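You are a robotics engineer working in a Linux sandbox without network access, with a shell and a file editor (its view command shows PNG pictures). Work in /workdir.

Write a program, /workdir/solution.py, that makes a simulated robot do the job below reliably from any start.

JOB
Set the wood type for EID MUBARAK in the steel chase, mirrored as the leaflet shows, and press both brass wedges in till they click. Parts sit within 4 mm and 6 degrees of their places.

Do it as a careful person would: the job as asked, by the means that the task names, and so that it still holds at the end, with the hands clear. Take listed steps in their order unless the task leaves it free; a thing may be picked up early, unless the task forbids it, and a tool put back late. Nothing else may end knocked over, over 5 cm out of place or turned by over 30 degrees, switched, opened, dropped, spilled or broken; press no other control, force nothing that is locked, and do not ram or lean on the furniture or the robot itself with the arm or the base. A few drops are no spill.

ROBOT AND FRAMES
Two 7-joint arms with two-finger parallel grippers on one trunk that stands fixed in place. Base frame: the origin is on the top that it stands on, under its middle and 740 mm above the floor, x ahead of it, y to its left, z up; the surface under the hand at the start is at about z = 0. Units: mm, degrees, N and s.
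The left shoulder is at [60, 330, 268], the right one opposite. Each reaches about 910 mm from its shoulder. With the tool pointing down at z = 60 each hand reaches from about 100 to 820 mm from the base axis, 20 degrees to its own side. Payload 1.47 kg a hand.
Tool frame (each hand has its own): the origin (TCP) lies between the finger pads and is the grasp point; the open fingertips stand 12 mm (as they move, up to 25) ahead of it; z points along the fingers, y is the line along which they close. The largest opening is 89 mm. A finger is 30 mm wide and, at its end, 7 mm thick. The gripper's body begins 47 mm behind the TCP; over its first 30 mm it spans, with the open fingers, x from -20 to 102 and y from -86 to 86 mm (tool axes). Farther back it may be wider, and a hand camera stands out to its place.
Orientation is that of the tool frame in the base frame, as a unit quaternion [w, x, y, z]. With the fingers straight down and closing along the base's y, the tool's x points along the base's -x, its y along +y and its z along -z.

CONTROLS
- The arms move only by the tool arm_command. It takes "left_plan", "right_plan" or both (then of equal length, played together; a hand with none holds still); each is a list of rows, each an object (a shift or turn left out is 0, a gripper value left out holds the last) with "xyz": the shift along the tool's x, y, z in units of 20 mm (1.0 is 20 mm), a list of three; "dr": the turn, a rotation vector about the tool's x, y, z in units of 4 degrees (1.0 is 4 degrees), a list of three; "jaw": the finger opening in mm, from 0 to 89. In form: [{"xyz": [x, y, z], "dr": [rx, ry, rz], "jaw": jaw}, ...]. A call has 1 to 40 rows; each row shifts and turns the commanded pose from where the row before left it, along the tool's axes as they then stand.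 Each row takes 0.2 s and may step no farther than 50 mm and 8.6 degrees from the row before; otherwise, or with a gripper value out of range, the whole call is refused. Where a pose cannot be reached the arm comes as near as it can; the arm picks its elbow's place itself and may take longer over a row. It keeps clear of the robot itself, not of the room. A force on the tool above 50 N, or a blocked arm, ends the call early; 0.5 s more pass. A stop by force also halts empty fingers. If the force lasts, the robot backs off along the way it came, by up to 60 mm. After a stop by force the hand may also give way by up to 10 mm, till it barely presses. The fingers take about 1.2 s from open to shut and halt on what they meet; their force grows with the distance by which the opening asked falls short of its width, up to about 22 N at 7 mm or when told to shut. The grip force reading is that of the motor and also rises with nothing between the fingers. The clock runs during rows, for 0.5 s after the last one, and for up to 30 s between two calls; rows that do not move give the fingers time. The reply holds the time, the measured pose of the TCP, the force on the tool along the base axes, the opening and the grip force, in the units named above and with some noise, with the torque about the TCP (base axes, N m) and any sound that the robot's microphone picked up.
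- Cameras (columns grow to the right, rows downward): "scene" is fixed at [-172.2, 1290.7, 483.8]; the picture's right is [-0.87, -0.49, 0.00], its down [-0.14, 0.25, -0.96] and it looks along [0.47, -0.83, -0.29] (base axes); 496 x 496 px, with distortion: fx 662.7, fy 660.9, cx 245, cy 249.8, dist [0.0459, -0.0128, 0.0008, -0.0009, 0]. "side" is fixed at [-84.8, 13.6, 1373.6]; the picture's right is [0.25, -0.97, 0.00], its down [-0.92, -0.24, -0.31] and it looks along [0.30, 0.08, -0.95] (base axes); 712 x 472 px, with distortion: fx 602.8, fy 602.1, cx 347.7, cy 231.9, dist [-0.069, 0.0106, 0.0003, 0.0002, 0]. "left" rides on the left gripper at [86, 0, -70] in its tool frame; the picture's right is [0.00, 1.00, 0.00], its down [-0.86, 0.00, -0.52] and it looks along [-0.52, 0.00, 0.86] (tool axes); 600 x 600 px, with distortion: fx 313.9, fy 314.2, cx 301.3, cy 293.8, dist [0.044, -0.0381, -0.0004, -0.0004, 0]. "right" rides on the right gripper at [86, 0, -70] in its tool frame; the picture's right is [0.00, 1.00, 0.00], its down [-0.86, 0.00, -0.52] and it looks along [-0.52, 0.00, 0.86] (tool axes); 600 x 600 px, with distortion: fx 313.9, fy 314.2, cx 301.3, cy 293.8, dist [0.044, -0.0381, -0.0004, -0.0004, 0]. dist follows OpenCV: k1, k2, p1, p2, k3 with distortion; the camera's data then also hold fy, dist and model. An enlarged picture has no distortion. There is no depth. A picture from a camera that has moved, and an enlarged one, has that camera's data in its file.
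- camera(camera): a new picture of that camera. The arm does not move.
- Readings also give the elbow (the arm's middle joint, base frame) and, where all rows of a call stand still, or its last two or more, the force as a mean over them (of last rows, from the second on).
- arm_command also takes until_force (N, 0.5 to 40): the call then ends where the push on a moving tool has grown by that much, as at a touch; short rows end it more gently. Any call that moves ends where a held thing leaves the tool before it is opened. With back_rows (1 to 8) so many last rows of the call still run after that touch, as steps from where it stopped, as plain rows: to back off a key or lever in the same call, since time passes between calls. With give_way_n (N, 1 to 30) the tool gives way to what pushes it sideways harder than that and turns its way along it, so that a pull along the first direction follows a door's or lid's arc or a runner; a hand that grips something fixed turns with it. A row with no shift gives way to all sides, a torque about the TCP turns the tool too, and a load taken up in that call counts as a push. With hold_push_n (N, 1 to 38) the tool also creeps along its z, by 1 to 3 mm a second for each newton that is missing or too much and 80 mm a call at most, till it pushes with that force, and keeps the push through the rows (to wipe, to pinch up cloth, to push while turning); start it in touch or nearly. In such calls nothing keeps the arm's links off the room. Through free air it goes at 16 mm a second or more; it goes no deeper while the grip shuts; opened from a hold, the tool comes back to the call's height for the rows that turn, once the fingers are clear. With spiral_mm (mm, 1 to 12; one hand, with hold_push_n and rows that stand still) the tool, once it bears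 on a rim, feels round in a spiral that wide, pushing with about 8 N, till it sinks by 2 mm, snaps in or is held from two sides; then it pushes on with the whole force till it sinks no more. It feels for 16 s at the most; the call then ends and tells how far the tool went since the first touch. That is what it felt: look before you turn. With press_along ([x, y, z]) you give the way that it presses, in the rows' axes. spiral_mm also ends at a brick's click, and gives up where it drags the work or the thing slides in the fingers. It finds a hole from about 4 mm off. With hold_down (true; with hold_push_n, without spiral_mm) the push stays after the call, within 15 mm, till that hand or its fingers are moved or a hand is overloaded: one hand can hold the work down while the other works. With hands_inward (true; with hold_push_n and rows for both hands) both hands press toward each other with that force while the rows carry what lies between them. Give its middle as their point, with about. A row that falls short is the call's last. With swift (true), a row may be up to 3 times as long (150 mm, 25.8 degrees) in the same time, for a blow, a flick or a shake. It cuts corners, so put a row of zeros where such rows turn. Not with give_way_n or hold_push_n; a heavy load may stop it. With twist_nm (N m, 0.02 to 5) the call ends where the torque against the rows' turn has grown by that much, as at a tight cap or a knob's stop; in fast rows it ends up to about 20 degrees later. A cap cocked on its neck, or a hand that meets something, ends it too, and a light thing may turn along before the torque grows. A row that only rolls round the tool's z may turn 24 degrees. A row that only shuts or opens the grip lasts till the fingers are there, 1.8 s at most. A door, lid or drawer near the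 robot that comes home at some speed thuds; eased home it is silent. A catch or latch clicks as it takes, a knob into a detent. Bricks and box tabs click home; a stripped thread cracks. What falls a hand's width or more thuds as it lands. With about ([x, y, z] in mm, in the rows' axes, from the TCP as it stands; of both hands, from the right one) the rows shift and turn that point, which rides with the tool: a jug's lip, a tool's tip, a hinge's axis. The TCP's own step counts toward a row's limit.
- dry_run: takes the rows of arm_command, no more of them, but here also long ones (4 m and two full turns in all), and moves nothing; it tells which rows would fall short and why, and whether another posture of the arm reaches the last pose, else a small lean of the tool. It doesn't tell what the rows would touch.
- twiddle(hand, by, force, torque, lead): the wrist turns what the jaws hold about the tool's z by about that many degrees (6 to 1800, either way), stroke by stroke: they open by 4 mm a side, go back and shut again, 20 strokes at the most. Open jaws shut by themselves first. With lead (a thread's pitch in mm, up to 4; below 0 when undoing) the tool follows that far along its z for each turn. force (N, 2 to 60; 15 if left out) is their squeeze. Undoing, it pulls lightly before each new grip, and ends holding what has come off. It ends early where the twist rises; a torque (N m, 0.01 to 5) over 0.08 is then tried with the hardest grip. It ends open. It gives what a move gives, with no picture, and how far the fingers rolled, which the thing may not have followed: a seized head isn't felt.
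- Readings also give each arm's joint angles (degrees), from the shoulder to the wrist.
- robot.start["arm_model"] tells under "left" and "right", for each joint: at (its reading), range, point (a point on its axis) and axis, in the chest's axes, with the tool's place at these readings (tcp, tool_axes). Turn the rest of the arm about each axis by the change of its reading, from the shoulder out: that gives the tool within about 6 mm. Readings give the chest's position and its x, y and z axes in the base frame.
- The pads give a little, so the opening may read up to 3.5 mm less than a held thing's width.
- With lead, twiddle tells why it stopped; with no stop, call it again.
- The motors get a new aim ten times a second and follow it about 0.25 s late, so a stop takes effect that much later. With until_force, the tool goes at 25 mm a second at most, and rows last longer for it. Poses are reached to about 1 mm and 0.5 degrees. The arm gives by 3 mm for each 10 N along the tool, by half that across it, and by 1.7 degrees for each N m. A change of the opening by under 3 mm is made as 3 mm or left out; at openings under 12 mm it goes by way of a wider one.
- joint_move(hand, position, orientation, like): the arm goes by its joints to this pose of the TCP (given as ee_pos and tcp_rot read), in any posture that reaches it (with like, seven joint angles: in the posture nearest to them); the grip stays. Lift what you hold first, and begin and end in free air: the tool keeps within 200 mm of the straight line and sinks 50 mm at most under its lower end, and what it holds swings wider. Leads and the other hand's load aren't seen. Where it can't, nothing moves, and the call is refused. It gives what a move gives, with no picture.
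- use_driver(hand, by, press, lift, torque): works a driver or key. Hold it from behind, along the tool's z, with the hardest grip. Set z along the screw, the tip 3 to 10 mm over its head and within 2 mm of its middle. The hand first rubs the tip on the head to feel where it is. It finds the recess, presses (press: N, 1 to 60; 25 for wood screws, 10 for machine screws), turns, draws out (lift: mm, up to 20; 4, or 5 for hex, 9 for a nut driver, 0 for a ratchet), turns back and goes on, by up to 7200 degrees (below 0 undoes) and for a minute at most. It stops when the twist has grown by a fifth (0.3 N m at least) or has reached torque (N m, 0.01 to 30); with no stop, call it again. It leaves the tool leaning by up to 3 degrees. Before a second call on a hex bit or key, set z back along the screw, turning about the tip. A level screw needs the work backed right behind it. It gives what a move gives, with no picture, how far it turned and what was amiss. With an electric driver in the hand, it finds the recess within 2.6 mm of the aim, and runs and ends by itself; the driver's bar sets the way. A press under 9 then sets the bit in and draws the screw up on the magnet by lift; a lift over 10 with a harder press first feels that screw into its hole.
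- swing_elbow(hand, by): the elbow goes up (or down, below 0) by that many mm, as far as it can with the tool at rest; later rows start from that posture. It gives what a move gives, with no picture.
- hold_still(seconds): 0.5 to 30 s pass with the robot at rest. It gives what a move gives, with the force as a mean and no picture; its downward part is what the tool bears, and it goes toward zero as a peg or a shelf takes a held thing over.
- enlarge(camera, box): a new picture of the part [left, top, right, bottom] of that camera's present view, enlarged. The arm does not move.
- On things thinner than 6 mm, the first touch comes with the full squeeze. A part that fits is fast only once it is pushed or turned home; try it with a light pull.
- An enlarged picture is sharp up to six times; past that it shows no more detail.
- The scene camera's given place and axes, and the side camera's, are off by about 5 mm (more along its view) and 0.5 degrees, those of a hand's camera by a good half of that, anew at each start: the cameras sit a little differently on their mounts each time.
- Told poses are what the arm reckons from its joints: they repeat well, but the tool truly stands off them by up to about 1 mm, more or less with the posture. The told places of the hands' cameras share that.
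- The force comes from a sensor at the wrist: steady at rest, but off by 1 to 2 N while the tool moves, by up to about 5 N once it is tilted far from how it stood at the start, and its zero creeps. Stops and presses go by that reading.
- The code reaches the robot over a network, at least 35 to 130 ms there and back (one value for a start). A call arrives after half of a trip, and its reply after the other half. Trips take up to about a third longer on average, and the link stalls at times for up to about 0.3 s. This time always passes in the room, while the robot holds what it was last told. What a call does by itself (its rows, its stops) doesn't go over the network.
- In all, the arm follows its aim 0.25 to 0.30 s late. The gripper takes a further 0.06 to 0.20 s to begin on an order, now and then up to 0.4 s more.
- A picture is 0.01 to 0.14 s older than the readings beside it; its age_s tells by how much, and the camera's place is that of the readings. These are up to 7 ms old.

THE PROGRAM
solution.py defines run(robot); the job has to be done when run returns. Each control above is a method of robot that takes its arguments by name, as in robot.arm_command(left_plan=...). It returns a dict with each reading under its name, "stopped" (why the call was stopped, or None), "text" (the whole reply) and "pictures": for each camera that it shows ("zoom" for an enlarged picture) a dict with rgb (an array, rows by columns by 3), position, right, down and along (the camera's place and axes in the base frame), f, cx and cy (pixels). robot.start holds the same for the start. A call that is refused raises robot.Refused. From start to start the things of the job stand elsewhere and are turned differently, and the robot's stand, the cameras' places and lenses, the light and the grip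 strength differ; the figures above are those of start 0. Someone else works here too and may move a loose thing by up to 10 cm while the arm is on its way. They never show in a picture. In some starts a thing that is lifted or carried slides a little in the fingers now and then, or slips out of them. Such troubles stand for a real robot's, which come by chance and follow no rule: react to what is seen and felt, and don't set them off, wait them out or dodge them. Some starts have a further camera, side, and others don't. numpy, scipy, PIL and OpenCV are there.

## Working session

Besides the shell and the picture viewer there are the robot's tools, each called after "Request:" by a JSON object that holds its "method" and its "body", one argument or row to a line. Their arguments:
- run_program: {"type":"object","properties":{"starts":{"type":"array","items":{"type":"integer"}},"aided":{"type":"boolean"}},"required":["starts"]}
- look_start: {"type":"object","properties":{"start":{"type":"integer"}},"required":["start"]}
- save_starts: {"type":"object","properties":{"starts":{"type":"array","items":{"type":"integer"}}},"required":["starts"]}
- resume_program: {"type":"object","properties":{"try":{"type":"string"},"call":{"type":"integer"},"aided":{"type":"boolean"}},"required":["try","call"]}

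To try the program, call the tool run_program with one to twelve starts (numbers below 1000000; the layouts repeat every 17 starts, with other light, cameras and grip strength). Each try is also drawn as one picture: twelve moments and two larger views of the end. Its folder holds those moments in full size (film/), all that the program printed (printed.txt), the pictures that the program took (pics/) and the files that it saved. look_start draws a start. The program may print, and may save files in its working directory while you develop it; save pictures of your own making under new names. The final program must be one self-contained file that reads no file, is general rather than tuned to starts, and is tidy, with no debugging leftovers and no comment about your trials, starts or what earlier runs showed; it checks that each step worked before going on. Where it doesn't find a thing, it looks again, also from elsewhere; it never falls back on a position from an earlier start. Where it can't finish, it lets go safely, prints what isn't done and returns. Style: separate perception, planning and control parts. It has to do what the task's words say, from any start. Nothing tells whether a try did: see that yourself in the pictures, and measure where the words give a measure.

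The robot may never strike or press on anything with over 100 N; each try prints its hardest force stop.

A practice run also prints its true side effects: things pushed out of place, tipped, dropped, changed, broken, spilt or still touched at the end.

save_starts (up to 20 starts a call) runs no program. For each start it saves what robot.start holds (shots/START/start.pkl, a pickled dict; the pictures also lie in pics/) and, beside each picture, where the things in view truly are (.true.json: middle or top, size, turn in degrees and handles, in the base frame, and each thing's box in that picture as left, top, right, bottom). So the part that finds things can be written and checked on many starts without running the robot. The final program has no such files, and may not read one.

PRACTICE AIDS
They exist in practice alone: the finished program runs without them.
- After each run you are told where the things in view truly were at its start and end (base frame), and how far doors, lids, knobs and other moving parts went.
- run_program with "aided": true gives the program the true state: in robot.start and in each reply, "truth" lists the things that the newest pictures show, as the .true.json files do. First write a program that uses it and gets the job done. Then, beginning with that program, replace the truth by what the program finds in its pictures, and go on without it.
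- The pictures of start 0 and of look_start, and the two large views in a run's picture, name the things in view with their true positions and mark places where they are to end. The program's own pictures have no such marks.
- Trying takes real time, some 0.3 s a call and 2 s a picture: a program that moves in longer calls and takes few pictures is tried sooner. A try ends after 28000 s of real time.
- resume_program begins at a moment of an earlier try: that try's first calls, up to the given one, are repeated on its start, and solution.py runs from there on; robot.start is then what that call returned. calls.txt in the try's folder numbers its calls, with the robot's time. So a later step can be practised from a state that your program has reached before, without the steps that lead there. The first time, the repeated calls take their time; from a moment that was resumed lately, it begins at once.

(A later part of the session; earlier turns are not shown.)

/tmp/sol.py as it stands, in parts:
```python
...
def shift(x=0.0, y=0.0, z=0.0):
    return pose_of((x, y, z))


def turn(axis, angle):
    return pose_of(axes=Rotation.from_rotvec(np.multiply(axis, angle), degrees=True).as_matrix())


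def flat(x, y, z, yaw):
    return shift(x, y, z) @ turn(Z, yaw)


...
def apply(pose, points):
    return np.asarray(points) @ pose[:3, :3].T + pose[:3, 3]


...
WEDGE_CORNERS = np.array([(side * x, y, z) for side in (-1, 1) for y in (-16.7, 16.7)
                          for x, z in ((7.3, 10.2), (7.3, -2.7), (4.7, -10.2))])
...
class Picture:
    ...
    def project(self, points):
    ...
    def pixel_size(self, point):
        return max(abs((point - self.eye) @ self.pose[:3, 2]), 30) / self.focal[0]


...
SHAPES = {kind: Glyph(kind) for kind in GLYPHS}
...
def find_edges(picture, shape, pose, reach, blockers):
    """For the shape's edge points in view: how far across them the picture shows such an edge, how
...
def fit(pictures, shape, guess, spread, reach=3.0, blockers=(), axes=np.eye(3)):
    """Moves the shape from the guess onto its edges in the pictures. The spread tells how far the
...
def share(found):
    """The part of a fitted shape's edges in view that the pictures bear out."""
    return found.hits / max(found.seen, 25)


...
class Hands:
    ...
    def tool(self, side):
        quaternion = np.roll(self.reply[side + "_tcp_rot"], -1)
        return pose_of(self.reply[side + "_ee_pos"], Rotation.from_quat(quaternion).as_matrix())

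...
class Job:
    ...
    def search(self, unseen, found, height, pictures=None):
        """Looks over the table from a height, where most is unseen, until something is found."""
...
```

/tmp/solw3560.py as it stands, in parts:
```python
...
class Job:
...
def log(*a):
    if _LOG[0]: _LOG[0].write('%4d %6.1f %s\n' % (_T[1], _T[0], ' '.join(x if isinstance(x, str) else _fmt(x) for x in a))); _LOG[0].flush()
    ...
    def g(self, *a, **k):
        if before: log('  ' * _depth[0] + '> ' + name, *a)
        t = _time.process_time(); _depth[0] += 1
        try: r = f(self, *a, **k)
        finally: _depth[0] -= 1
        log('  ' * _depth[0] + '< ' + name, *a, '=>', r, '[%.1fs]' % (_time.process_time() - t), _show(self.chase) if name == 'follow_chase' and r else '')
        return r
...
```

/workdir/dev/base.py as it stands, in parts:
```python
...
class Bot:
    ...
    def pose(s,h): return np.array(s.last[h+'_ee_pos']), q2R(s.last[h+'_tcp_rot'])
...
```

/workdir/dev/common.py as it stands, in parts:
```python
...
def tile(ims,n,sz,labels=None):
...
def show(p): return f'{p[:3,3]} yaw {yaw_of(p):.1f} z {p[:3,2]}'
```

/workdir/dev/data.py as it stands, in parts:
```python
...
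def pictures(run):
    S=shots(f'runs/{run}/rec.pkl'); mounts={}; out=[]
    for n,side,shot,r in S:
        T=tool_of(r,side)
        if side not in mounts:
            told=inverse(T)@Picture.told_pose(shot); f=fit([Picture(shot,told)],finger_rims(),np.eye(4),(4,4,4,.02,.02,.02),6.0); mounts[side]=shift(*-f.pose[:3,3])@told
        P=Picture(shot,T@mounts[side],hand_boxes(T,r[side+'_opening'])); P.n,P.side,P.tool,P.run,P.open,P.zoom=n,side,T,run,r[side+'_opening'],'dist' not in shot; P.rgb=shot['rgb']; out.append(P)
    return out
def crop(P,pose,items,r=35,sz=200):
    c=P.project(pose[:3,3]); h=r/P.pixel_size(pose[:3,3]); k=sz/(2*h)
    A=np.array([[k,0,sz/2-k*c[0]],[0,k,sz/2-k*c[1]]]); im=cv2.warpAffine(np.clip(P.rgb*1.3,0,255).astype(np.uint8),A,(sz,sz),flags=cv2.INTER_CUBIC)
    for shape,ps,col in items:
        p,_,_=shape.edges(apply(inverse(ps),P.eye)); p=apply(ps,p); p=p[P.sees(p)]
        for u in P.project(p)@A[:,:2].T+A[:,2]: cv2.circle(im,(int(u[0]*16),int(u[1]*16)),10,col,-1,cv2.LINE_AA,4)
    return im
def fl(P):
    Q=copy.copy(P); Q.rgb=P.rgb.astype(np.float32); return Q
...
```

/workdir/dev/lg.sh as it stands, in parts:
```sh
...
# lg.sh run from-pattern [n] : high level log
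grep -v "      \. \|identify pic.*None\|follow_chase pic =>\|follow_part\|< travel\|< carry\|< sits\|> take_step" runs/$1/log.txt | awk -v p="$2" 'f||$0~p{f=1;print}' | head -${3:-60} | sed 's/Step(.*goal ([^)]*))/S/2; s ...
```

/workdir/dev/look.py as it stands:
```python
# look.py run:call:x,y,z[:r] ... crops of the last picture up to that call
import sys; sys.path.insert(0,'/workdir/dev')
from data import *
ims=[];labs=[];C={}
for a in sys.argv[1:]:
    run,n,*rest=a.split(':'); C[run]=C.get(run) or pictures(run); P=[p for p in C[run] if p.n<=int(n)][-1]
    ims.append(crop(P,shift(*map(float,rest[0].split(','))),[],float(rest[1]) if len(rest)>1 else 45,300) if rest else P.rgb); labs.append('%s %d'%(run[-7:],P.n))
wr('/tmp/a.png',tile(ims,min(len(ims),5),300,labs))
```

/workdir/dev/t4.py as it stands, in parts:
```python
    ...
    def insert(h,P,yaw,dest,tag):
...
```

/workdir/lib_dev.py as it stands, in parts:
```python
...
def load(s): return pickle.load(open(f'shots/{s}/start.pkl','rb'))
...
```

```bash
cd /workdir && cat > dev/f1.py <<'E'
import sys; sys.path.insert(0,'/workdir/dev')
from data import *
ims=[];labs=[]
def tryit(run,n,kind,pose):
    P=fl([p for p in pictures(run) if p.n<=n][-1])
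    shape=SHAPES[kind]
    for spread,reach in (((10,10,4,8,8,10),5.0),((3,3,.7,1,1,3),3.0)):
        f=fit([P],shape,pose,spread,reach)
        print(run,n,kind,show(f.pose),'share %.2f err %.2f seen %d'%(share(f),f.error,f.seen))
    e=find_edges(P,shape,f.pose,1.5,[])
    im=crop(P,pose,[],32,400); ims.append(im); labs.append(run+' %d'%n)
    c=P.project(pose[:3,3]); h=32/P.pixel_size(pose[:3,3]); k=400/(2*h); im=im.copy()
    for p,w,o in zip(e.points,e.weights,e.offsets):
        u=(P.project(p)-c)*k+200; cv2.circle(im,(int(u[0]),int(u[1])),2,(0,255,0) if w>.5 and abs(o)<.5 else (255,255,0) if w>.5 else (255,0,0),-1)
    ims.append(im); labs.append('')
    return P
tryit('013_start8',282,'wedge',flat(756,582,10.3,-142)@turn(X,180))
tryit('013_start8',291,'wedge',flat(756,582,10.3,-142)@turn(X,180))
P=tryit('013_start4',162,'M',flat(149.2,-245.4,11.5,80.7))
tryit('013_start4',169,'M',flat(149.2,-245.4,11.5,80.7))
wr('/tmp/a.png',tile(ims,4,400,labs))
E
python3 dev/f1.py
```

```text
013_start8 282 wedge [754.99 583.45  11.58] yaw -141.6 z [ 0.02 -0.02 -1.  ] share 0.58 err 0.33 seen 112
013_start8 282 wedge [755.29 583.11  10.38] yaw -141.8 z [ 0. -0. -1.] share 0.56 err 0.34 seen 112
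013_start8 291 wedge [755.86 581.17   9.9 ] yaw -142.7 z [-0.01  0.   -1.  ] share 0.49 err 0.34 seen 112
013_start8 291 wedge [755.75 581.33  10.05] yaw -142.5 z [-0.01  0.01 -1.  ] share 0.50 err 0.34 seen 112
013_start4 162 M [ 148.06 -244.09   10.31] yaw 80.3 z [-0.11 -0.07  0.99] share 0.19 err 0.51 seen 106
013_start4 162 M [ 146.89 -246.2    11.61] yaw 80.9 z [-0.  0.  1.] share 0.16 err 0.52 seen 108
013_start4 169 M [ 148.98 -244.12   11.17] yaw 80.9 z [ 0.01 -0.    1.  ] share 0.68 err 0.21 seen 108
013_start4 169 M [ 149.02 -243.98   11.27] yaw 80.9 z [ 0. -0.  1.] share 0.68 err 0.21 seen 108
```

View /tmp/a.png

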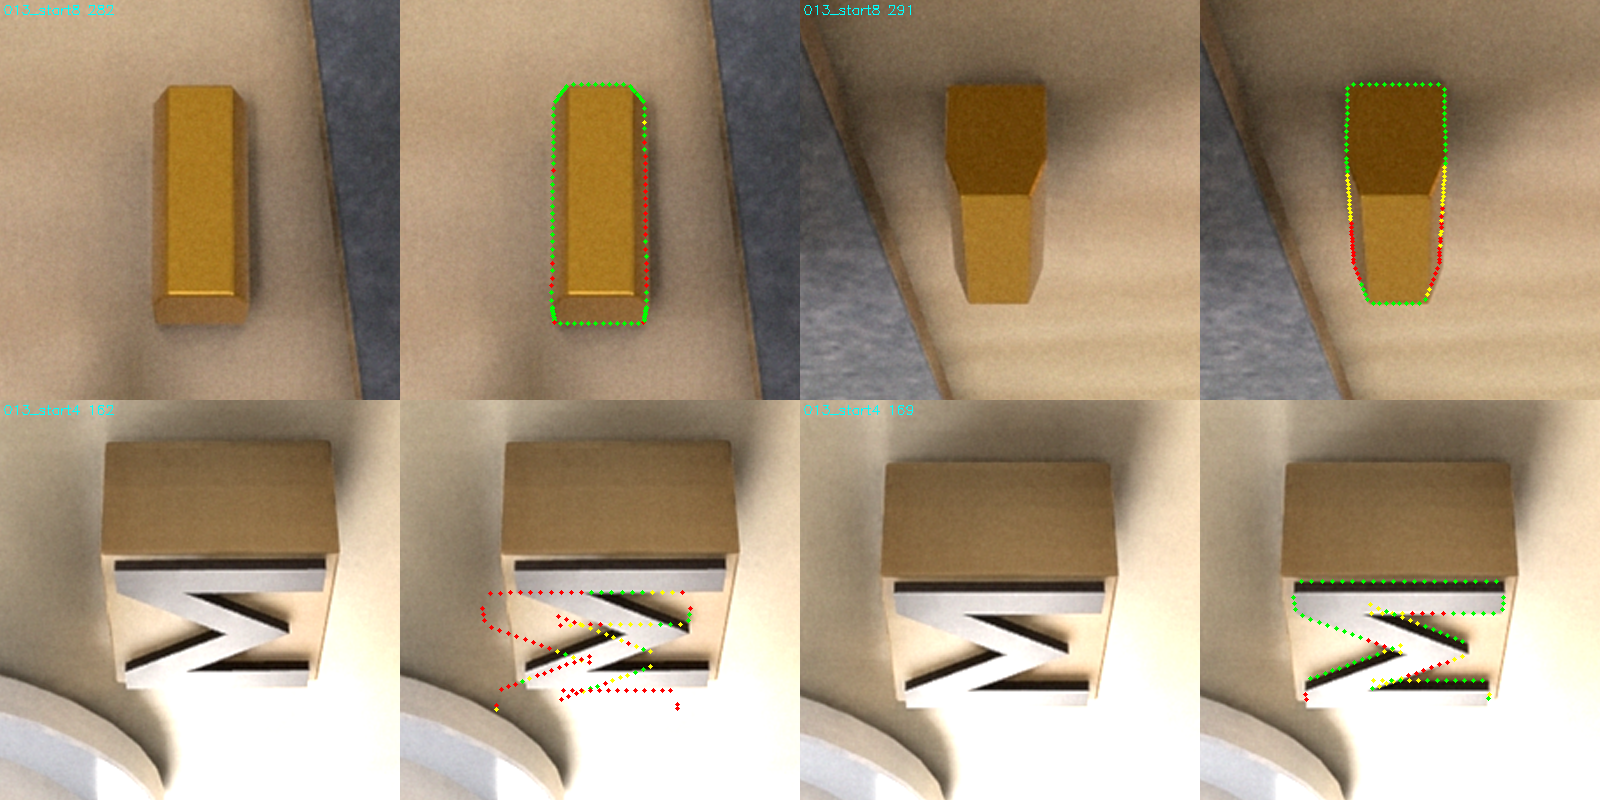

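```bash
cd /workdir && grep -n "fill slot:wedge" runs/013_start6/log.txt | head; awk '/> fill slot:wedge/{c++} c==2' runs/013_start6/log.txt | grep -E "follow_held|follow_chase|STOP|next_step|< put " | sed -E 's/ q \[[^]]*\]//; s/\[[0-9.]+s\]//; s/yaw |tilt |pic //g; s/ +/ /g' | cut -c1-200 | head -50; cat runs/013_start6/printed.txt | tail -30 | cut -c1-250
```

```text
293:  99  132.4 > fill slot:wedge
422: 148  208.3 < fill slot:wedge => None [8.9s] 
736: 288  421.2 > fill slot:wedge
1018: 440  616.4 < fill slot:wedge => None [15.0s] 
 288 421.2 < next_step wedge(431.7 15.3 12.4 -101.9 169.7) (122.6 36.5 14.7 0.4 0.2) [] => Step(14.5 right (1, 150, 0) final=False g=[ 21.5 0. -19.2] open 47 goal (432.0 16.0 7.5 121.5 90.0)) 
 290 425.7 < follow_chase => False 
 290 425.7 < next_step wedge(431.2 18.4 10.3 -102.0 180.0) (122.6 36.5 14.7 0.4 0.2) [] => Step(17.6 right (1, 150, 0) final=False g=[ 21.6 0. -21.5] open 47 goal (432.0 32.0 7.5 136.1 90.0)) 
 292 429.8 < follow_chase => False 
 292 429.8 < next_step wedge(430.8 17.1 11.4 -101.8 169.0) (122.6 36.5 14.7 0.4 0.2) [] => Step(15.5 right (1, 225, 1) final=False g=[-24.3 0. -17.3] open 47 goal (432.0 16.0 7.5 -70.7 90.0)) 
 294 435.6 < follow_chase => False 
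 302 446.3 < follow_held wedge(432.0 16.9 53.3 -70.2 90.9) (440.1 0.9 76.2 118.2 135.0) => True 
 303 450.2 . arm right n=14 [440.3, 0.7, 33.5] o=33.7 F [0.0, 1.1, 0.1] STOP stopped in row 14 (right hand): the force on the tool changed by as much as was asked; the commanded pose now 
 303 450.2 < put wedge(432.1 17.0 10.9 -27.3 90.2) Step(15.5 right (1, 225, 1) final=False g=[-24.3 0. -17.3] open 47 goal (432.0 16.0 7.5 -70.7 90.0)) => True 
 306 453.2 < follow_chase => False 
 306 453.2 < next_step wedge(432.3 15.4 7.1 124.9 90.0) (122.6 36.5 14.7 0.4 0.2) [] => Step(18.5 right (1, 300, 1) final=False g=[-23.5 0. 18.2] open 47 goal (432.0 16.0 10.5 118.6 0.0)) 
 309 458.3 < follow_chase => False 
 317 469.1 < follow_held wedge(432.0 17.0 55.0 118.7 1.5) (442.8 -3.3 73.4 118.7 120.1) => True 
 318 472.7 < put wedge(432.0 16.0 9.5 118.6 0.0) Step(18.5 right (1, 300, 1) final=False g=[-23.5 0. 18.2] open 47 goal (432.0 16.0 10.5 118.6 0.0)) => True 
 321 475.2 < follow_chase => False 
 321 475.2 < next_step wedge(432.1 15.3 11.7 119.5 8.7) (122.6 36.5 14.7 0.4 0.2) [] => Step(8.2 right (1, 15, 1) final=True g=[-3.5 0. 29.3] open 47 goal (122.6 36.5 14.7 0.4 0.2)) 
 324 478.8 < follow_chase => False 
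 332 490.2 < follow_held wedge(122.1 36.3 58.0 0.2 0.8) (119.4 36.4 87.9 0.2 164.9) => True 
 332 490.2 < follow_chase => True (224.2 65.1 -0.2 0.6 0.0)
 333 493.5 . arm right n=13 [120.8, 36.3, 54.7] o=33.7 F [0.7, 0.2, -0.7] STOP stopped in row 13 (right hand): the force on the tool changed by as much as was asked; the commanded pose now 
 337 495.3 < follow_held wedge(122.0 36.5 59.1 0.5 0.5) (120.7 36.4 89.5 0.6 164.4) => True 
 337 495.3 < follow_chase => True (223.9 65.1 -0.2 0.3 0.3)
 338 498.6 . arm right n=13 [121.6, 36.3, 53.9] o=33.7 F [1.3, 0.0, -0.6] STOP stopped in row 12 (right hand): the force on the tool changed by as much as was asked; the commanded pose now 
 342 500.4 < follow_held wedge(123.1 37.6 59.2 0.2 1.0) (122.0 37.6 89.4 0.2 163.9) => True 
 342 500.4 < follow_chase => True (223.8 65.6 0.0 0.3 0.4)
 343 503.9 . arm right n=13 [121.5, 37.6, 54.0] o=33.7 F [0.5, -0.4, 0.6] STOP stopped in row 13 (right hand): the force on the tool changed by as much as was asked; the commanded pose now 
 347 505.6 < follow_held wedge(122.2 37.1 59.1 0.4 0.8) (121.5 37.2 89.3 0.4 163.1) => True 
 347 505.6 < follow_chase => True (223.9 65.1 -0.3 0.4 0.1)
 348 508.9 . arm right n=13 [123.0, 36.1, 53.6] o=33.7 F [0.6, 0.2, -0.6] STOP stopped in row 12 (right hand): the force on the tool changed by as much as was asked; the commanded pose now 
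 352 510.6 < follow_held wedge(122.5 36.0 59.2 0.3 0.6) (122.4 36.1 89.4 0.4 162.3) => True 
 352 510.6 < follow_chase => True (223.6 64.9 -0.1 0.2 0.4)
 353 514.0 . arm right n=13 [121.7, 36.2, 54.0] o=33.7 F [1.1, -0.3, 0.7] STOP stopped in row 13 (right hand): the force on the tool changed by as much as was asked; the commanded pose now 
 357 515.7 < follow_held wedge(122.7 36.7 58.7 0.2 0.5) (123.0 37.1 88.9 0.2 161.7) => True 
 357 515.7 < follow_chase => True (223.9 65.2 -0.2 0.3 0.2)
 358 519.2 . arm right n=13 [122.9, 36.7, 53.7] o=33.7 F [0.7, -0.3, -0.5] STOP stopped in row 13 (right hand): the force on the tool changed by as much as was asked; the commanded pose now 
 359 520.0 < put wedge(122.6 36.3 58.9 0.2 0.5) Step(8.2 right (1, 15, 1) final=True g=[-3.5 0. 29.3] open 47 goal (122.6 36.5 14.7 0.4 0.2)) => False 
 362 524.6 . arm right n=10 [146.0, -110.6, 39.9] o=33.7 F [1.1, 0.3, 0.3] STOP stopped in row 10 (right hand): the force on the tool changed by as much as was asked; the commanded pose now 
 365 527.1 < follow_chase => False 
 365 527.1 < next_step wedge(145.8 -111.0 9.8 0.4 1.0) (122.7 36.6 14.9 0.3 0.2) [[right [1 15 1] True]] => Step(13.0 left (1, 15, 1) final=True g=[-3.5 0. 29.3] open 47 goal (122.7 36.6 14.9 0.3 0.2)
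 370 537.3 < follow_chase => False 
 378 546.9 < follow_held wedge(122.9 37.5 57.8 0.2 1.9) (119.1 37.6 88.1 0.2 165.1) => True 
 378 546.9 < follow_chase => True (223.3 65.7 -0.2 1.0 0.3)
 379 550.2 . arm left n=13 [119.2, 36.2, 54.3] o=33.7 F [-0.9, -0.4, 0.3] STOP stopped in row 12 (left hand): the force on the tool changed by as much as was asked; the commanded pose now l 
 383 551.9 < follow_held wedge(122.2 36.0 59.0 0.5 0.9) (119.8 36.3 89.5 0.5 162.9) => True 
 383 551.9 < follow_chase => True (222.4 65.7 -0.9 0.8 0.1)
 384 555.2 . arm left n=13 [119.5, 36.3, 54.1] o=33.7 F [-0.5, -0.5, 0.4] STOP stopped in row 12 (left hand): the force on the tool changed by as much as was asked; the commanded pose now l 
 388 557.0 < follow_held wedge(121.2 36.4 58.3 0.6 0.8) (119.5 36.7 88.9 0.6 161.9) => True 
 388 557.0 < follow_chase => True (222.4 65.5 -0.7 0.7 0.2)
 389 560.4 . arm left n=13 [119.9, 36.2, 53.8] o=33.7 F [-0.5, -0.5, 0.4] STOP stopped in row 13 (left hand): the force on the tool changed by as much as was asked; the commanded pose now l 
 393 562.1 < follow_held wedge(121.4 36.0 58.5 1.1 0.7) (120.3 36.1 89.0 1.2 161.3) => True 
Not finished, as a wedge did not click (not set: nothing; wedges that clicked: 1 of 2).
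sim 641 s, real 1220 s, 450 calls
```

```bash
cd /workdir && for s in 1 6 7 10; do echo "== $s"; grep -n -B1 -A22 "held thing left" runs/013_start$s/log.txt | grep -E "left the|identify.*=> [^N]|jaw=|< pick" | sed -E 's/ q \[[^]]*\]//; s/\[[0-9.]+s\]//; s/yaw |tilt |pic //g; s/Step\(.*goal \([^)]*\)\)/S/; s/ +/ /g' | cut -c1-150; done
```

```text
== 1
184- 48 63.2 < pick E(473.1 420.4 65.0 123.2 14.2) S => None 
185: 50 68.9 . arm left n=27 [367.0, 107.3, 86.8] o=24.0 F [0.2, 0.0, 0.2] STOP stopped in row 25 (left hand): the held thing left the tool; the comma
190- 51 70.1 . arm left n=1 jaw=42.0 [367.0, 107.3, 86.8] o=41.9 F [0.1, 0.0, 0.1] 
== 6
630- 239 352.9 < pick A(393.4 -98.1 60.5 168.4 0.0) S => None 
631: 241 355.0 . arm right n=22 [331.2, -59.8, 87.8] o=24.1 F [-0.1, -0.5, 0.2] STOP stopped in row 7 (right hand): the held thing left the tool; the 
636- 242 356.3 . arm right n=1 jaw=42.0 [331.2, -59.7, 87.8] o=42.2 F [-0.3, -0.6, 0.3] 
640- 244 357.5 < identify False [358.0, -58.0, 26.0] => A(356.5 -60.4 17.4 141.5 16.3) 
652- 248 361.4 . arm right n=1 jaw=47.0 [357.7, -33.1, 114.2] o=46.9 F [0.3, -0.5, 0.1] 
== 7
431- 152 226.7 < pick M(228.6 109.5 60.5 -124.6 0.0) S => None 
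432: 154 228.2 . arm left n=7 [273.5, -5.5, 86.6] o=23.9 F [-0.2, 0.1, 0.3] STOP stopped in row 4 (left hand): the held thing left the tool; the comma
437- 155 229.4 . arm left n=1 jaw=42.0 [273.3, -5.3, 86.6] o=42.0 F [0.0, 0.3, 0.4] 
441- 157 230.7 < identify False [250.0, 62.0, 26.0] => M(251.2 65.8 11.6 -121.5 0.0) 
== 10
180- 66 88.6 < pick I(394.7 -333.3 60.5 103.6 0.0) S => None 
181: 68 92.9 . arm right n=22 [385.8, -74.1, 87.1] o=24.1 F [-0.2, 0.2, 0.5] STOP stopped in row 18 (right hand): the held thing left the tool; the co
186- 69 94.1 . arm right n=1 jaw=42.0 [385.8, -74.3, 86.7] o=42.1 F [0.0, -0.1, 0.2] 
190- 71 95.4 < identify False [378.0, -126.0, 26.0] => I(380.0 -117.5 26.5 36.1 0.0) 
565- 237 355.9 . arm left n=1 jaw=24.0 [149.0, 140.1, 28.5] o=33.5 F [-1.1, 1.0, 3.2] 
566: 238 357.1 . arm left n=2 [148.7, 140.2, 77.3] o=23.8 F [-1.1, 1.2, 2.8] STOP stopped in row 2 (left hand): the held thing left the tool; the comm
567- 238 357.1 < pick wedge(127.2 144.4 56.5 -178.8 89.9) S => None 
571- 239 358.3 . arm left n=1 jaw=42.0 [148.7, 140.2, 77.3] o=41.8 F [-1.0, 1.0, 2.8] 
575- 241 359.5 < identify True [137.9, 145.2, 11.0] => wedge?(136.8 145.4 12.7 -24.6 159.9) 
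844- 374 543.1 < pick A(209.4 -37.4 60.5 -110.6 0.0) S => None 
845: 376 544.5 . arm left n=4 [327.2, 1.9, 89.3] o=24.1 F [-0.1, -0.1, 0.2] STOP stopped in row 4 (left hand): the held thing left the tool; the comma
850- 377 545.8 . arm left n=1 jaw=42.0 [327.3, 1.9, 89.1] o=42.1 F [-0.2, -0.2, 0.4] 
854- 379 547.0 < identify False [288.0, -8.0, 26.0] => A(289.2 -12.6 26.6 -95.1 0.0) 
864- 383 549.9 . arm left n=1 jaw=47.0 [289.8, -10.5, 127.3] o=46.8 F [-0.1, 0.1, 0.6] 
866- 385 554.8 . arm left n=1 jaw=24.0 [289.0, -10.9, 55.2] o=33.8 F [-0.2, -0.2, 0.6] 
```

```bash
cd /workdir && ls runs/013_start6 runs/013_start6/film; awk '$1>=393 && $1<=450' runs/013_start6/log.txt | grep -E "follow_held|follow_chase.*True|STOP|next_step|< put |misfit|follow_part wedge|pressing" | sed -E 's/ q \[[^]]*\]//; s/\[[0-9.]+s\]//; s/yaw |tilt |pic //g; s/ +/ /g; s/STOP.*/STOP/' | cut -c1-170 | head -50; python3 dev/look.py 013_start6:332 013_start6:332:122,36,15:40 013_start6:378:122,36,15:40 013_start6:440:122,36,15:40 013_start6:288:122,36,15:40
```

```text
runs/013_start6:
calls.txt
film
film.png
log.txt
pics
printed.txt
rec.pkl
solution.py

runs/013_start6/film:
00_0s.png
01_25s.png
02_50s.png
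03_92s.png
04_116s.png
05_151s.png
06_193s.png
07_243s.png
08_303s.png
09_418s.png
10_520s.png
11_641s.png
 393 562.1 < follow_held wedge(121.4 36.0 58.5 1.1 0.7) (120.3 36.1 89.0 1.2 161.3) => True 
 393 562.1 < follow_chase => True (222.2 65.6 -0.9 0.9 0.2)
 394 565.5 . arm left n=13 [120.6, 36.0, 53.5] o=33.7 F [-0.6, -0.5, 0.4] STOP
 398 567.2 < follow_held wedge(120.9 36.1 58.2 0.5 0.3) (120.3 36.4 88.7 0.7 160.6) => True 
 398 567.2 < follow_chase => True (222.3 65.8 -0.9 0.9 0.2)
 399 570.6 . arm left n=13 [120.6, 35.8, 53.5] o=33.7 F [-1.1, -0.6, 0.4] STOP
 403 572.4 < follow_held wedge(121.7 36.1 58.1 0.9 0.4) (121.1 36.4 88.6 1.1 160.7) => True 
 403 572.4 < follow_chase => True (222.7 65.7 -0.5 0.7 0.3)
 404 575.7 . arm left n=13 [121.6, 36.8, 53.3] o=33.7 F [-0.7, -0.7, -0.8] STOP
 405 576.6 < put wedge(122.2 36.5 58.5 0.5 0.4) Step(13.0 left (1, 15, 1) final=True g=[-3.5 0. 29.3] open 47 goal (122.7 36.6 14.9 0.3 0.2)) => False 
 408 581.3 . arm left n=10 [143.5, -112.7, 40.1] o=33.7 F [-0.8, -0.5, -0.1] STOP
 411 583.8 < misfit wedge(143.5 -112.7 9.6 0.7 0.5) slot:wedge => [[20.2, -149.4, -5.1] 0.24] 
 411 583.8 < next_step wedge(143.5 -112.7 9.6 0.7 0.5) (121.6 36.5 14.5 0.7 0.3) [[right [1 15 1] True] [left [1 15 1] True]] => Step(7.8 left (1, 0, 1) final=True g=[-8.
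 421 594.8 < follow_held wedge(121.0 37.4 56.7 0.6 1.5) (113.3 37.2 85.1 0.6 179.5) => True 
 421 594.8 < follow_chase => True (224.0 66.0 -0.3 0.9 0.2)
 422 598.2 . arm left n=13 [116.7, 36.0, 49.9] o=33.7 F [0.1, -0.5, -0.4] STOP
 426 599.9 < follow_held wedge(122.2 36.8 58.4 0.6 1.1) (115.4 36.4 87.3 0.6 179.3) => True 
 426 599.9 < follow_chase => True (223.9 66.0 -0.3 1.0 0.2)
 427 603.4 . arm left n=13 [116.1, 35.6, 51.7] o=33.7 F [-0.7, -0.4, -0.1] STOP
 431 605.2 < follow_held wedge(121.8 36.6 58.1 1.0 1.2) (116.1 36.6 87.7 1.0 178.5) => True 
 431 605.2 < follow_chase => True (223.4 65.9 -0.3 0.8 0.4)
 432 608.7 . arm left n=13 [117.2, 36.5, 50.8] o=33.7 F [-0.7, -0.9, -1.3] STOP
 436 610.5 < follow_held wedge(121.9 36.3 58.1 0.9 1.3) (117.0 36.1 88.1 1.0 177.5) => True 
 436 610.5 < follow_chase => True (223.3 66.3 -0.9 0.9 0.1)
 437 614.1 . arm left n=13 [118.3, 36.6, 48.0] o=33.7 F [0.4, -0.6, -1.8] STOP
 437 614.1 < put wedge(122.7 36.9 17.9 0.9 0.4) Step(7.8 left (1, 0, 1) final=True g=[-8. 0. 27.4] open 47 goal (121.6 36.5 14.5 0.7 0.3)) => True 
 440 616.4 < follow_chase => True (222.9 65.9 -1.4 0.8 0.1)
 440 616.4 < misfit wedge(122.4 36.6 17.7 0.8 0.3) slot:wedge => [[0.4, 0.2, 3.5] 0.31] 
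 440 616.4 < pressing wedge(122.4 36.6 17.7 0.8 0.3) => [left [[4.7, -73.8, 69.9, 153.8, 65.1, 84.1, 30.1] (112.3 36.5 52.9 0.8 180.0)]] 
 445 629.0 < pressing wedge(122.4 36.6 17.7 0.8 0.3) => [left [[4.7, -73.8, 69.9, 153.8, 65.1, 84.1, 30.1] (112.3 36.5 52.9 0.8 180.0)]] 
```

View /tmp/a.png

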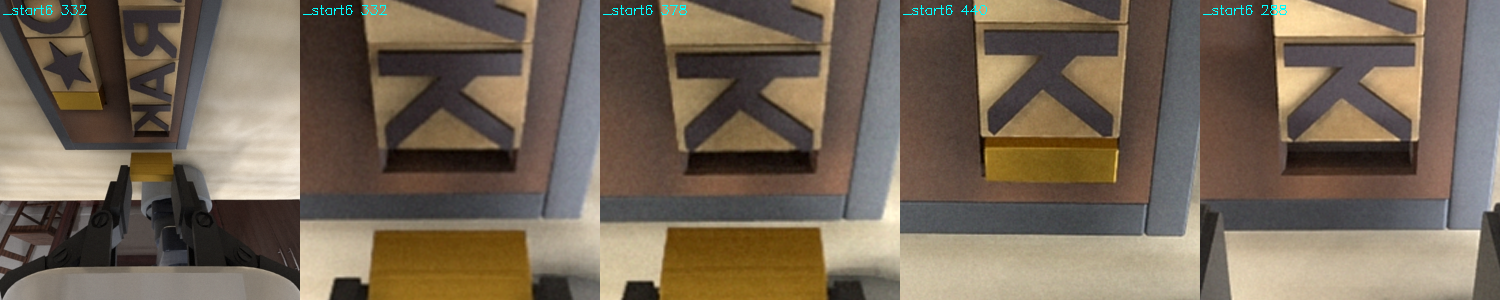

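```bash
cd /workdir && sed -n '415,452p' runs/013_start6/calls.txt | cut -c1-110; awk '$1>=419 && $1<=450' runs/013_start6/log.txt | grep -E "      \. " | sed -E 's/ q \[[^]]*\]//; s/ +/ /g; s/stopped in//' | cut -c1-130; ls runs/013_start6/pics | tail -5; cat dev/mk.py; ls shots/6/pics; head -c 900 shots/6/pics/*left*.true.json
```

```text
415 587.0 s arm_command
416 590.6 s arm_command
417 592.0 s arm_command
418 593.0 s arm_command
419 593.1 s dry_run
420 594.8 s arm_command
421 594.8 s camera
422 598.2 s arm_command
423 599.0 s arm_command
424 599.1 s dry_run
425 599.9 s arm_command
426 600.0 s camera
427 603.4 s arm_command
428 604.3 s arm_command
429 604.4 s dry_run
430 605.2 s arm_command
431 605.3 s camera
432 608.7 s arm_command
433 609.6 s arm_command
434 609.6 s dry_run
435 610.5 s arm_command
436 610.5 s camera
437 614.1 s arm_command
438 615.2 s arm_command
439 616.4 s arm_command
440 616.5 s enlarge
441 618.3 s arm_command
442 620.2 s joint_move
443 623.2 s arm_command
444 627.5 s arm_command
445 629.0 s arm_command
446 630.7 s arm_command
447 631.6 s arm_command
448 634.6 s arm_command
449 639.4 s arm_command
450 641.0 s arm_command
 420 594.8 . arm left n=5 [113.3, 37.2, 85.1] o=33.7 F [-0.7, -0.8, -1.1] 
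 421 594.8 . camera {'camera': 'left'}
 422 598.2 . arm left n=13 [116.7, 36.0, 49.9] o=33.7 F [0.1, -0.5, -0.4] STOP  row 13 (left hand): the force on the tool changed 
 423 599.0 . arm left n=1 [115.3, 36.6, 87.7] o=33.7 F [-0.9, -0.8, -0.9] 
 425 599.9 . arm left n=1 [115.4, 36.4, 87.3] o=33.7 F [-0.6, -1.1, -1.2] 
 426 599.9 . camera {'camera': 'left'}
 427 603.4 . arm left n=13 [116.1, 35.6, 51.7] o=33.7 F [-0.7, -0.4, -0.1] STOP  row 13 (left hand): the force on the tool changed
 428 604.3 . arm left n=1 [115.5, 36.1, 87.8] o=33.7 F [-0.8, -1.0, -1.5] 
 430 605.2 . arm left n=1 [116.1, 36.6, 87.7] o=33.7 F [-1.0, -0.7, -1.1] 
 431 605.2 . camera {'camera': 'left'}
 432 608.7 . arm left n=13 [117.2, 36.5, 50.8] o=33.7 F [-0.7, -0.9, -1.3] STOP  row 13 (left hand): the force on the tool changed
 433 609.6 . arm left n=1 [116.9, 37.3, 88.3] o=33.7 F [-0.6, -1.5, -1.1] 
 435 610.5 . arm left n=1 [117.0, 36.1, 88.1] o=33.7 F [-0.4, -0.9, -1.3] 
 436 610.5 . camera {'camera': 'left'}
 437 614.1 . arm left n=13 [118.3, 36.6, 48.0] o=33.7 F [0.4, -0.6, -1.8] STOP  row 13 (left hand): the force on the tool changed 
 438 615.2 . arm left n=1 jaw=42.0 [117.7, 37.2, 48.4] o=42.2 F [-1.2, -0.8, -0.3] 
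 439 616.4 . arm left n=3 [118.1, 37.0, 112.9] o=42.2 F [-1.1, -0.3, -0.5] 
 440 616.4 . enlarge {'camera': 'left', 'box': [112, 71, 488, 447]}
 441 618.3 . arm left n=1 jaw=0.0 [118.2, 36.9, 112.7] o=0.0 F [-1.1, -0.8, -0.7] 
 442 620.2 . joi left n=0 [112.6, 36.7, 116.4] o=0.0 F [-1.1, -0.6, -0.3] 
 443 623.2 . arm left n=3 [112.1, 36.7, 57.9] o=0.0 F [-1.0, -0.8, -0.3] 
 444 627.5 . arm left n=18 [112.4, 36.1, 49.1] o=0.0 F [-5.4, 7.1, 25.7] 
 445 629.0 . arm left n=2 jaw=47.0 [112.4, 37.0, 107.5] o=47.3 F [-1.0, -0.7, -0.5] 
 446 630.7 . arm left n=1 jaw=0.0 [112.4, 37.0, 107.5] o=0.0 F [-1.0, -0.6, -0.7] 
 447 631.6 . arm left n=1 [112.5, 36.4, 117.5] o=0.0 F [-0.8, -0.9, -0.4] 
 448 634.6 . arm left n=3 [112.2, 36.9, 58.1] o=0.0 F [-1.0, -0.5, 0.0] 
 449 639.4 . arm left n=21 [111.6, 36.3, 49.0] o=0.0 F [-7.5, 9.8, 33.8] 
 450 641.0 . arm left n=2 jaw=47.0 [113.3, 36.7, 104.5] o=47.3 F [-0.7, -0.7, -0.6] 
479_left.png
484_left.json
484_left.png
489_zoom.json
489_zoom.png
import glob,sys
def source(extra=()):
    return ''.join(open(f).read() for f in sorted(glob.glob('/workdir/src/*.py'))+list(extra))
if __name__=='__main__':
    open('/workdir/solution.py','w').write(source(sys.argv[1:]))
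000_left.json
000_left.png
000_left.true.json
000_right.json
000_right.png
000_right.true.json
000_scene.json
000_scene.png
000_scene.true.json
000_side.json
000_side.png
000_side.true.json
{"time_s": 0.0, "things": [{"name": "steel type chase", "centre": [224.0, 65.0, 8.0], "size": [260.0, 136.0, 15.0], "yaw": 0.0, "tilt": 0, "foot_top_z": [0.0, 15.0], "box": [47, -78, 264, 119]}, {"name": "crescent type block", "centre": [466.0, 15.0, 12.0], "size": [31.0, 34.0, 23.0], "yaw": 19.0, "tilt": 0, "foot_top_z": [0.0, 23.0], "box": [131, 217, 182, 260]}, {"name": "letter e type block", "centre": [375.0, 173.0, 12.0], "size": [22.0, 34.0, 23.0], "yaw": 23.0, "tilt": 0, "foot_top_z": [0.0, 23.0], "box": [284, 124, 329, 166]}, {"name": "letter i type block", "centre": [144.0, -136.0, 12.0], "size": [13.0, 34.0, 23.0], "yaw": -102.0, "tilt": 0, "foot_top_z": [0.0, 23.0]}, {"name": "letter d type block", "centre": [395.0, 41.0, 12.0], "size": [26.0, 34.0, 23.0], "yaw": 91.0, "tilt": 0, "foot_top_z": [0.0, 23.0], "box": [144, 146, 188, 189]}, {"name": "star type block", "centre": [42
```

```bash
cd /workdir && cat > dev/f2.py <<'E'
import sys; sys.path.insert(0,'/workdir/dev')
from data import *
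PS=pictures('013_start6'); ims=[];labs=[]
def wire(P,pose,r=30,sz=400,draw=True):
    im=crop(P,pose,[],r,sz); c=P.project(pose[:3,3]); k=sz/(2*r/P.pixel_size(pose[:3,3]))
    if draw:
        for u in (P.project(apply(pose,WEDGE_CORNERS))-c)*k+sz/2: cv2.circle(im,(int(u[0]),int(u[1])),2,(255,0,0),-1)
    return im
for n,p in ((332,(122.1,36.3,58.0,.2)),(357,(122.7,36.7,58.7,.2)),(378,(122.9,37.5,57.8,.2)),(421,(121,37.4,56.7,.6))):
    P=fl([q for q in PS if q.n<=n][-1]); g=flat(*p)
    print(n,'eye',P.eye,'tool',show(P.tool))
    for spread in ((2,.5,1.5,.7,3,.7),(5,.5,5,.7,15,.7)):
      for d in (0,-4):
        f=fit([P],SHAPES['wedge'],g@shift(x=d),spread,4.0,axes=P.tool[:3,:3]); print('   ',show(f.pose),'%.2f %.2f'%(share(f),f.error))
    ims+=[wire(P,g,draw=False),wire(P,g)]; labs+=[str(n),'']
wr('/tmp/a.png',tile(ims,4,400,labs))
E
python3 dev/f2.py
```

```text
332 eye [224.71  37.66 135.26] tool [119.4  36.4  87.9] yaw 0.2 z [-0.26 -0.   -0.97]
    [121.92  36.32  57.87] yaw 0.1 z [-0.02 -0.    1.  ] 0.92 0.11
    [121.31  36.31  57.48] yaw 0.1 z [-0.03 -0.    1.  ] 0.94 0.10
    [120.06  36.44  57.14] yaw 0.2 z [-0.26  0.    0.97] 1.00 0.04
    [119.88  36.44  56.88] yaw 0.2 z [-0.22  0.    0.98] 1.00 0.03
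357 eye [230.81  39.36 130.21] tool [123.   37.1  88.9] yaw 0.2 z [-0.31 -0.02 -0.95]
    [122.69  36.71  58.66] yaw 0.0 z [-0.01  0.    1.  ] 0.97 0.08
    [122.06  36.69  58.28] yaw 0.0 z [-0.01  0.    1.  ] 0.98 0.08
    [122.07  36.72  58.5 ] yaw 0.1 z [-0.1   0.    0.99] 0.99 0.05
    [121.9   36.72  58.41] yaw 0.1 z [-0.11  0.    0.99] 0.99 0.05
378 eye [222.73  36.94 132.25] tool [119.1  37.6  88.1] yaw 0.2 z [-0.26 -0.   -0.97]
    [122.73  37.48  57.68] yaw 0.1 z [-0.03 -0.    1.  ] 0.95 0.10
    [122.18  37.52  57.3 ] yaw 0.1 z [-0.04 -0.    1.  ] 0.98 0.10
    [121.81  37.6   57.25] yaw 0.2 z [-0.14  0.    0.99] 0.99 0.04
    [121.72  37.6   57.21] yaw 0.2 z [-0.14  0.    0.99] 0.99 0.04
421 eye [201.49  36.94 155.19] tool [113.3  37.2  85.1] yaw 0.6 z [ 0.01 -0.   -1.  ]
    [120.7   37.46  56.37] yaw 0.7 z [-0.03  0.    1.  ] 0.93 0.10
    [120.2  37.4  55.8] yaw 0.6 z [-0.05  0.    1.  ] 0.95 0.09
    [119.82  37.33  55.4 ] yaw 0.5 z [-0.07 -0.    1.  ] 0.98 0.08
    [119.58  37.29  55.14] yaw 0.6 z [-0.08 -0.    1.  ] 0.99 0.08
```

View /tmp/a.png

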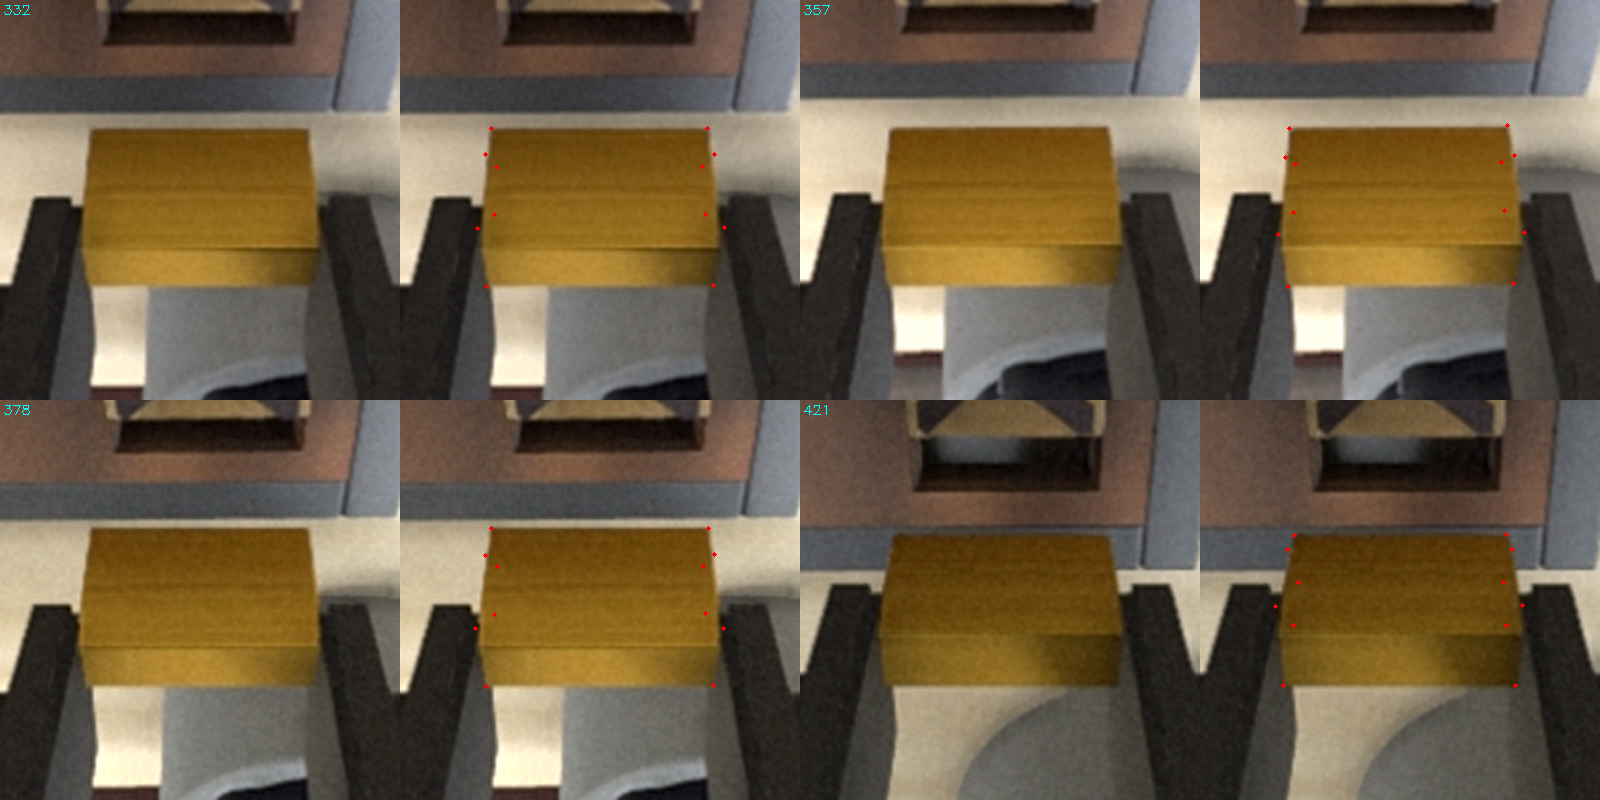

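```bash
cd /workdir && python3 - <<'E'
import json,glob
seen={}
for f in glob.glob('shots/6/pics/*.true.json'):
    for t in json.load(open(f))['things']:
        if 'wedge' in t['name']: seen[t['name']]={k:t[k] for k in t if k!='box'}
print(seen)
E
grep -E "wedge" runs/013_start6/log.txt | grep -E "identify|find_taper|follow_part" | sed -E 's/\[[0-9.]+s\]//; s/yaw |tilt |pic //g; s/ +/ /g' | cut -c1-120 | head -50; grep -n "wedge" -i runs/013_start6/printed.txt | head -3
```

```text
{'brass wedge': {'name': 'brass wedge', 'centre': [408.0, -9.0, 8.0], 'size': [15.0, 34.0, 21.0], 'yaw': 38.0, 'tilt': 90, 'foot_top_z': [0.0, 15.0]}}
 1 0.0 < identify True [408.1, -5.4, 11.0] => wedge?(409.7 -6.4 7.2 15.0 90.0) 
 6 0.0 < follow_part wedge?(409.7 -6.4 7.2 14.4 90.0) => True 
 11 0.0 < follow_part wedge?(407.6 -9.0 7.1 -23.4 90.0) => True 
 15 14.7 < identify True [273.2, 188.5, 11.0] => wedge?(273.9 188.6 13.1 164.0 165.4) 
 17 14.7 < follow_part wedge?(411.2 -6.0 7.2 -123.8 90.0) => True 
 71 92.5 < follow_part wedge?(408.0 -7.3 7.0 -141.0 90.0) => True 
 101 135.1 < follow_part wedge?(273.9 188.6 13.1 164.0 165.4) => False 
 101 135.1 < identify True [271.4, 187.7, 11.0] => wedge(271.6 189.3 7.6 -67.6 90.0) 
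 103 139.2 < follow_part wedge(269.9 187.1 7.5 -13.3 90.0) => True 
 115 158.4 < follow_part wedge(416.0 192.0 9.5 -111.7 0.0) => False 
 115 158.4 < identify True [416.1, 193.1, 11.0] => wedge?(416.6 192.6 12.2 -110.3 167.9) 
 117 161.2 < find_taper wedge(406.9 -8.6 6.8 99.2 90.0) => None 
 131 184.0 < follow_part wedge(431.9 16.4 13.0 78.4 0.2) => False 
 131 184.0 < identify True [431.1, 15.0, 11.0] => wedge(431.7 15.3 12.4 -101.9 169.7) 
 134 189.3 < follow_part wedge?(418.9 189.1 18.2 -111.2 180.0) => True 
 134 189.3 < find_taper wedge(414.3 190.8 10.1 69.5 0.0) => None 
 136 192.5 < follow_part wedge(415.5 190.2 9.7 69.6 0.0) => True 
 290 425.7 < follow_part wedge(431.2 18.4 10.3 -102.0 180.0) => True 
 292 429.8 < follow_part wedge(430.8 17.1 11.4 -101.8 169.0) => True 
 306 453.2 < follow_part wedge(432.3 15.4 7.1 124.9 90.0) => True 
 309 458.3 < follow_part wedge(434.3 12.3 7.3 -78.3 90.0) => True 
 321 475.2 < follow_part wedge(432.1 15.3 11.7 119.5 8.7) => True 
 324 478.8 < follow_part wedge(430.9 19.2 10.1 119.2 0.0) => True 
 365 527.1 < follow_part wedge(145.8 -111.0 9.8 0.4 1.0) => True 
 370 537.3 < follow_part wedge(145.0 -111.1 9.7 1.3 1.2) => True 
 411 583.8 < follow_part wedge(143.5 -112.7 9.6 0.7 0.5) => True 
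 413 585.7 < follow_part wedge(144.4 -112.2 9.3 0.3 0.7) => True 
1:Not finished, as a wedge did not click (not set: nothing; wedges that clicked: 1 of 2).
```

```bash
cd /workdir && cat > dev/w0.py <<'E'
# collect wedge sightings: picture, approx pose and the true z axis
import sys,re; sys.path.insert(0,'/workdir/dev')
from data import *
out=[]
for run in ['012_start0','012_start2','012_start3','012_start5']+['013_start%d'%s for s in (1,4,6,7,8,9,10,12)]:
    s=int(run.split('start')[1]); PS={p.n:p for p in pictures(run)}
    init={}
    for f in glob.glob(f'shots/{s}/pics/*.true.json'):
        for t in json.load(open(f))['things']:
            if 'wedge' in t['name']: init[tuple(t['centre'])]=t
    print(run,[(t['centre'],t['yaw'],t['tilt']) for t in init.values()])
    done=set()
    for l in open(f'runs/{run}/log.txt'):
        m=re.search(r'^\s*(\d+).*< (identify|follow_part|find_taper|follow_held).*?wedge\??\((\S+) (\S+) (\S+) yaw (\S+) tilt (\S+)\)',l)
        if not m: continue
        n=int(m[1]); p=np.array([float(m[k]) for k in (3,4,5)]); key=(n,*np.round(p[:2]/25))
        if key in done or n not in PS: continue
        done.add(key); P=copy.copy(PS[n])
        t=next((t for c,t in init.items() if np.linalg.norm(np.array(c[:2])-p[:2])<9),None)
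        out.append(dict(run=run,n=n,what=m[2],place=p,yaw=float(m[6]),tilt=float(m[7]),ok='False' not in l,P=P,truth=t))
print(len(out)); pickle.dump(out,open('/tmp/wedges.pkl','wb'))
E
python3 dev/w0.py
```

```text
012_start0 [([341.0, 527.0, 8.0], 80.0, 90), ([458.0, 256.0, 8.0], 166.0, 90)]
012_start2 [([227.0, 242.0, 16.0], -51.0, 90), ([273.0, -310.0, 16.0], 166.0, 90)]
012_start3 [([212.0, -62.0, 8.0], 21.0, 90), ([459.0, -53.0, 8.0], -93.0, 90)]
012_start5 [([303.0, 492.0, 8.0], 160.0, 90), ([328.0, 34.0, 8.0], -168.0, 90)]
013_start1 [([434.0, 278.0, 16.0], 65.0, 90), ([492.0, 196.0, 8.0], 19.0, 90)]
013_start4 [([184.0, 116.0, 8.0], 114.0, 90), ([392.0, -297.0, 16.0], -99.0, 90)]
013_start6 [([271.0, 187.0, 8.0], 167.0, 90), ([408.0, -9.0, 8.0], 38.0, 90)]
013_start7 [([164.0, 242.0, 8.0], 150.0, 90), ([230.0, -75.0, 8.0], 93.0, 90)]
013_start8 [([755.0, 582.0, 10.0], 38.0, 180), ([554.0, 262.0, 8.0], 74.0, 90)]
013_start9 [([489.0, 315.0, 12.0], 0.0, 87), ([275.0, -71.0, 16.0], -89.0, 90)]
013_start10 [([414.0, 298.0, 10.0], 92.0, 59), ([401.0, -192.0, 16.0], 43.0, 90)]
013_start12 [([640.0, 662.0, 8.0], 88.0, 90), ([323.0, 220.0, 16.0], 111.0, 90)]
437
```

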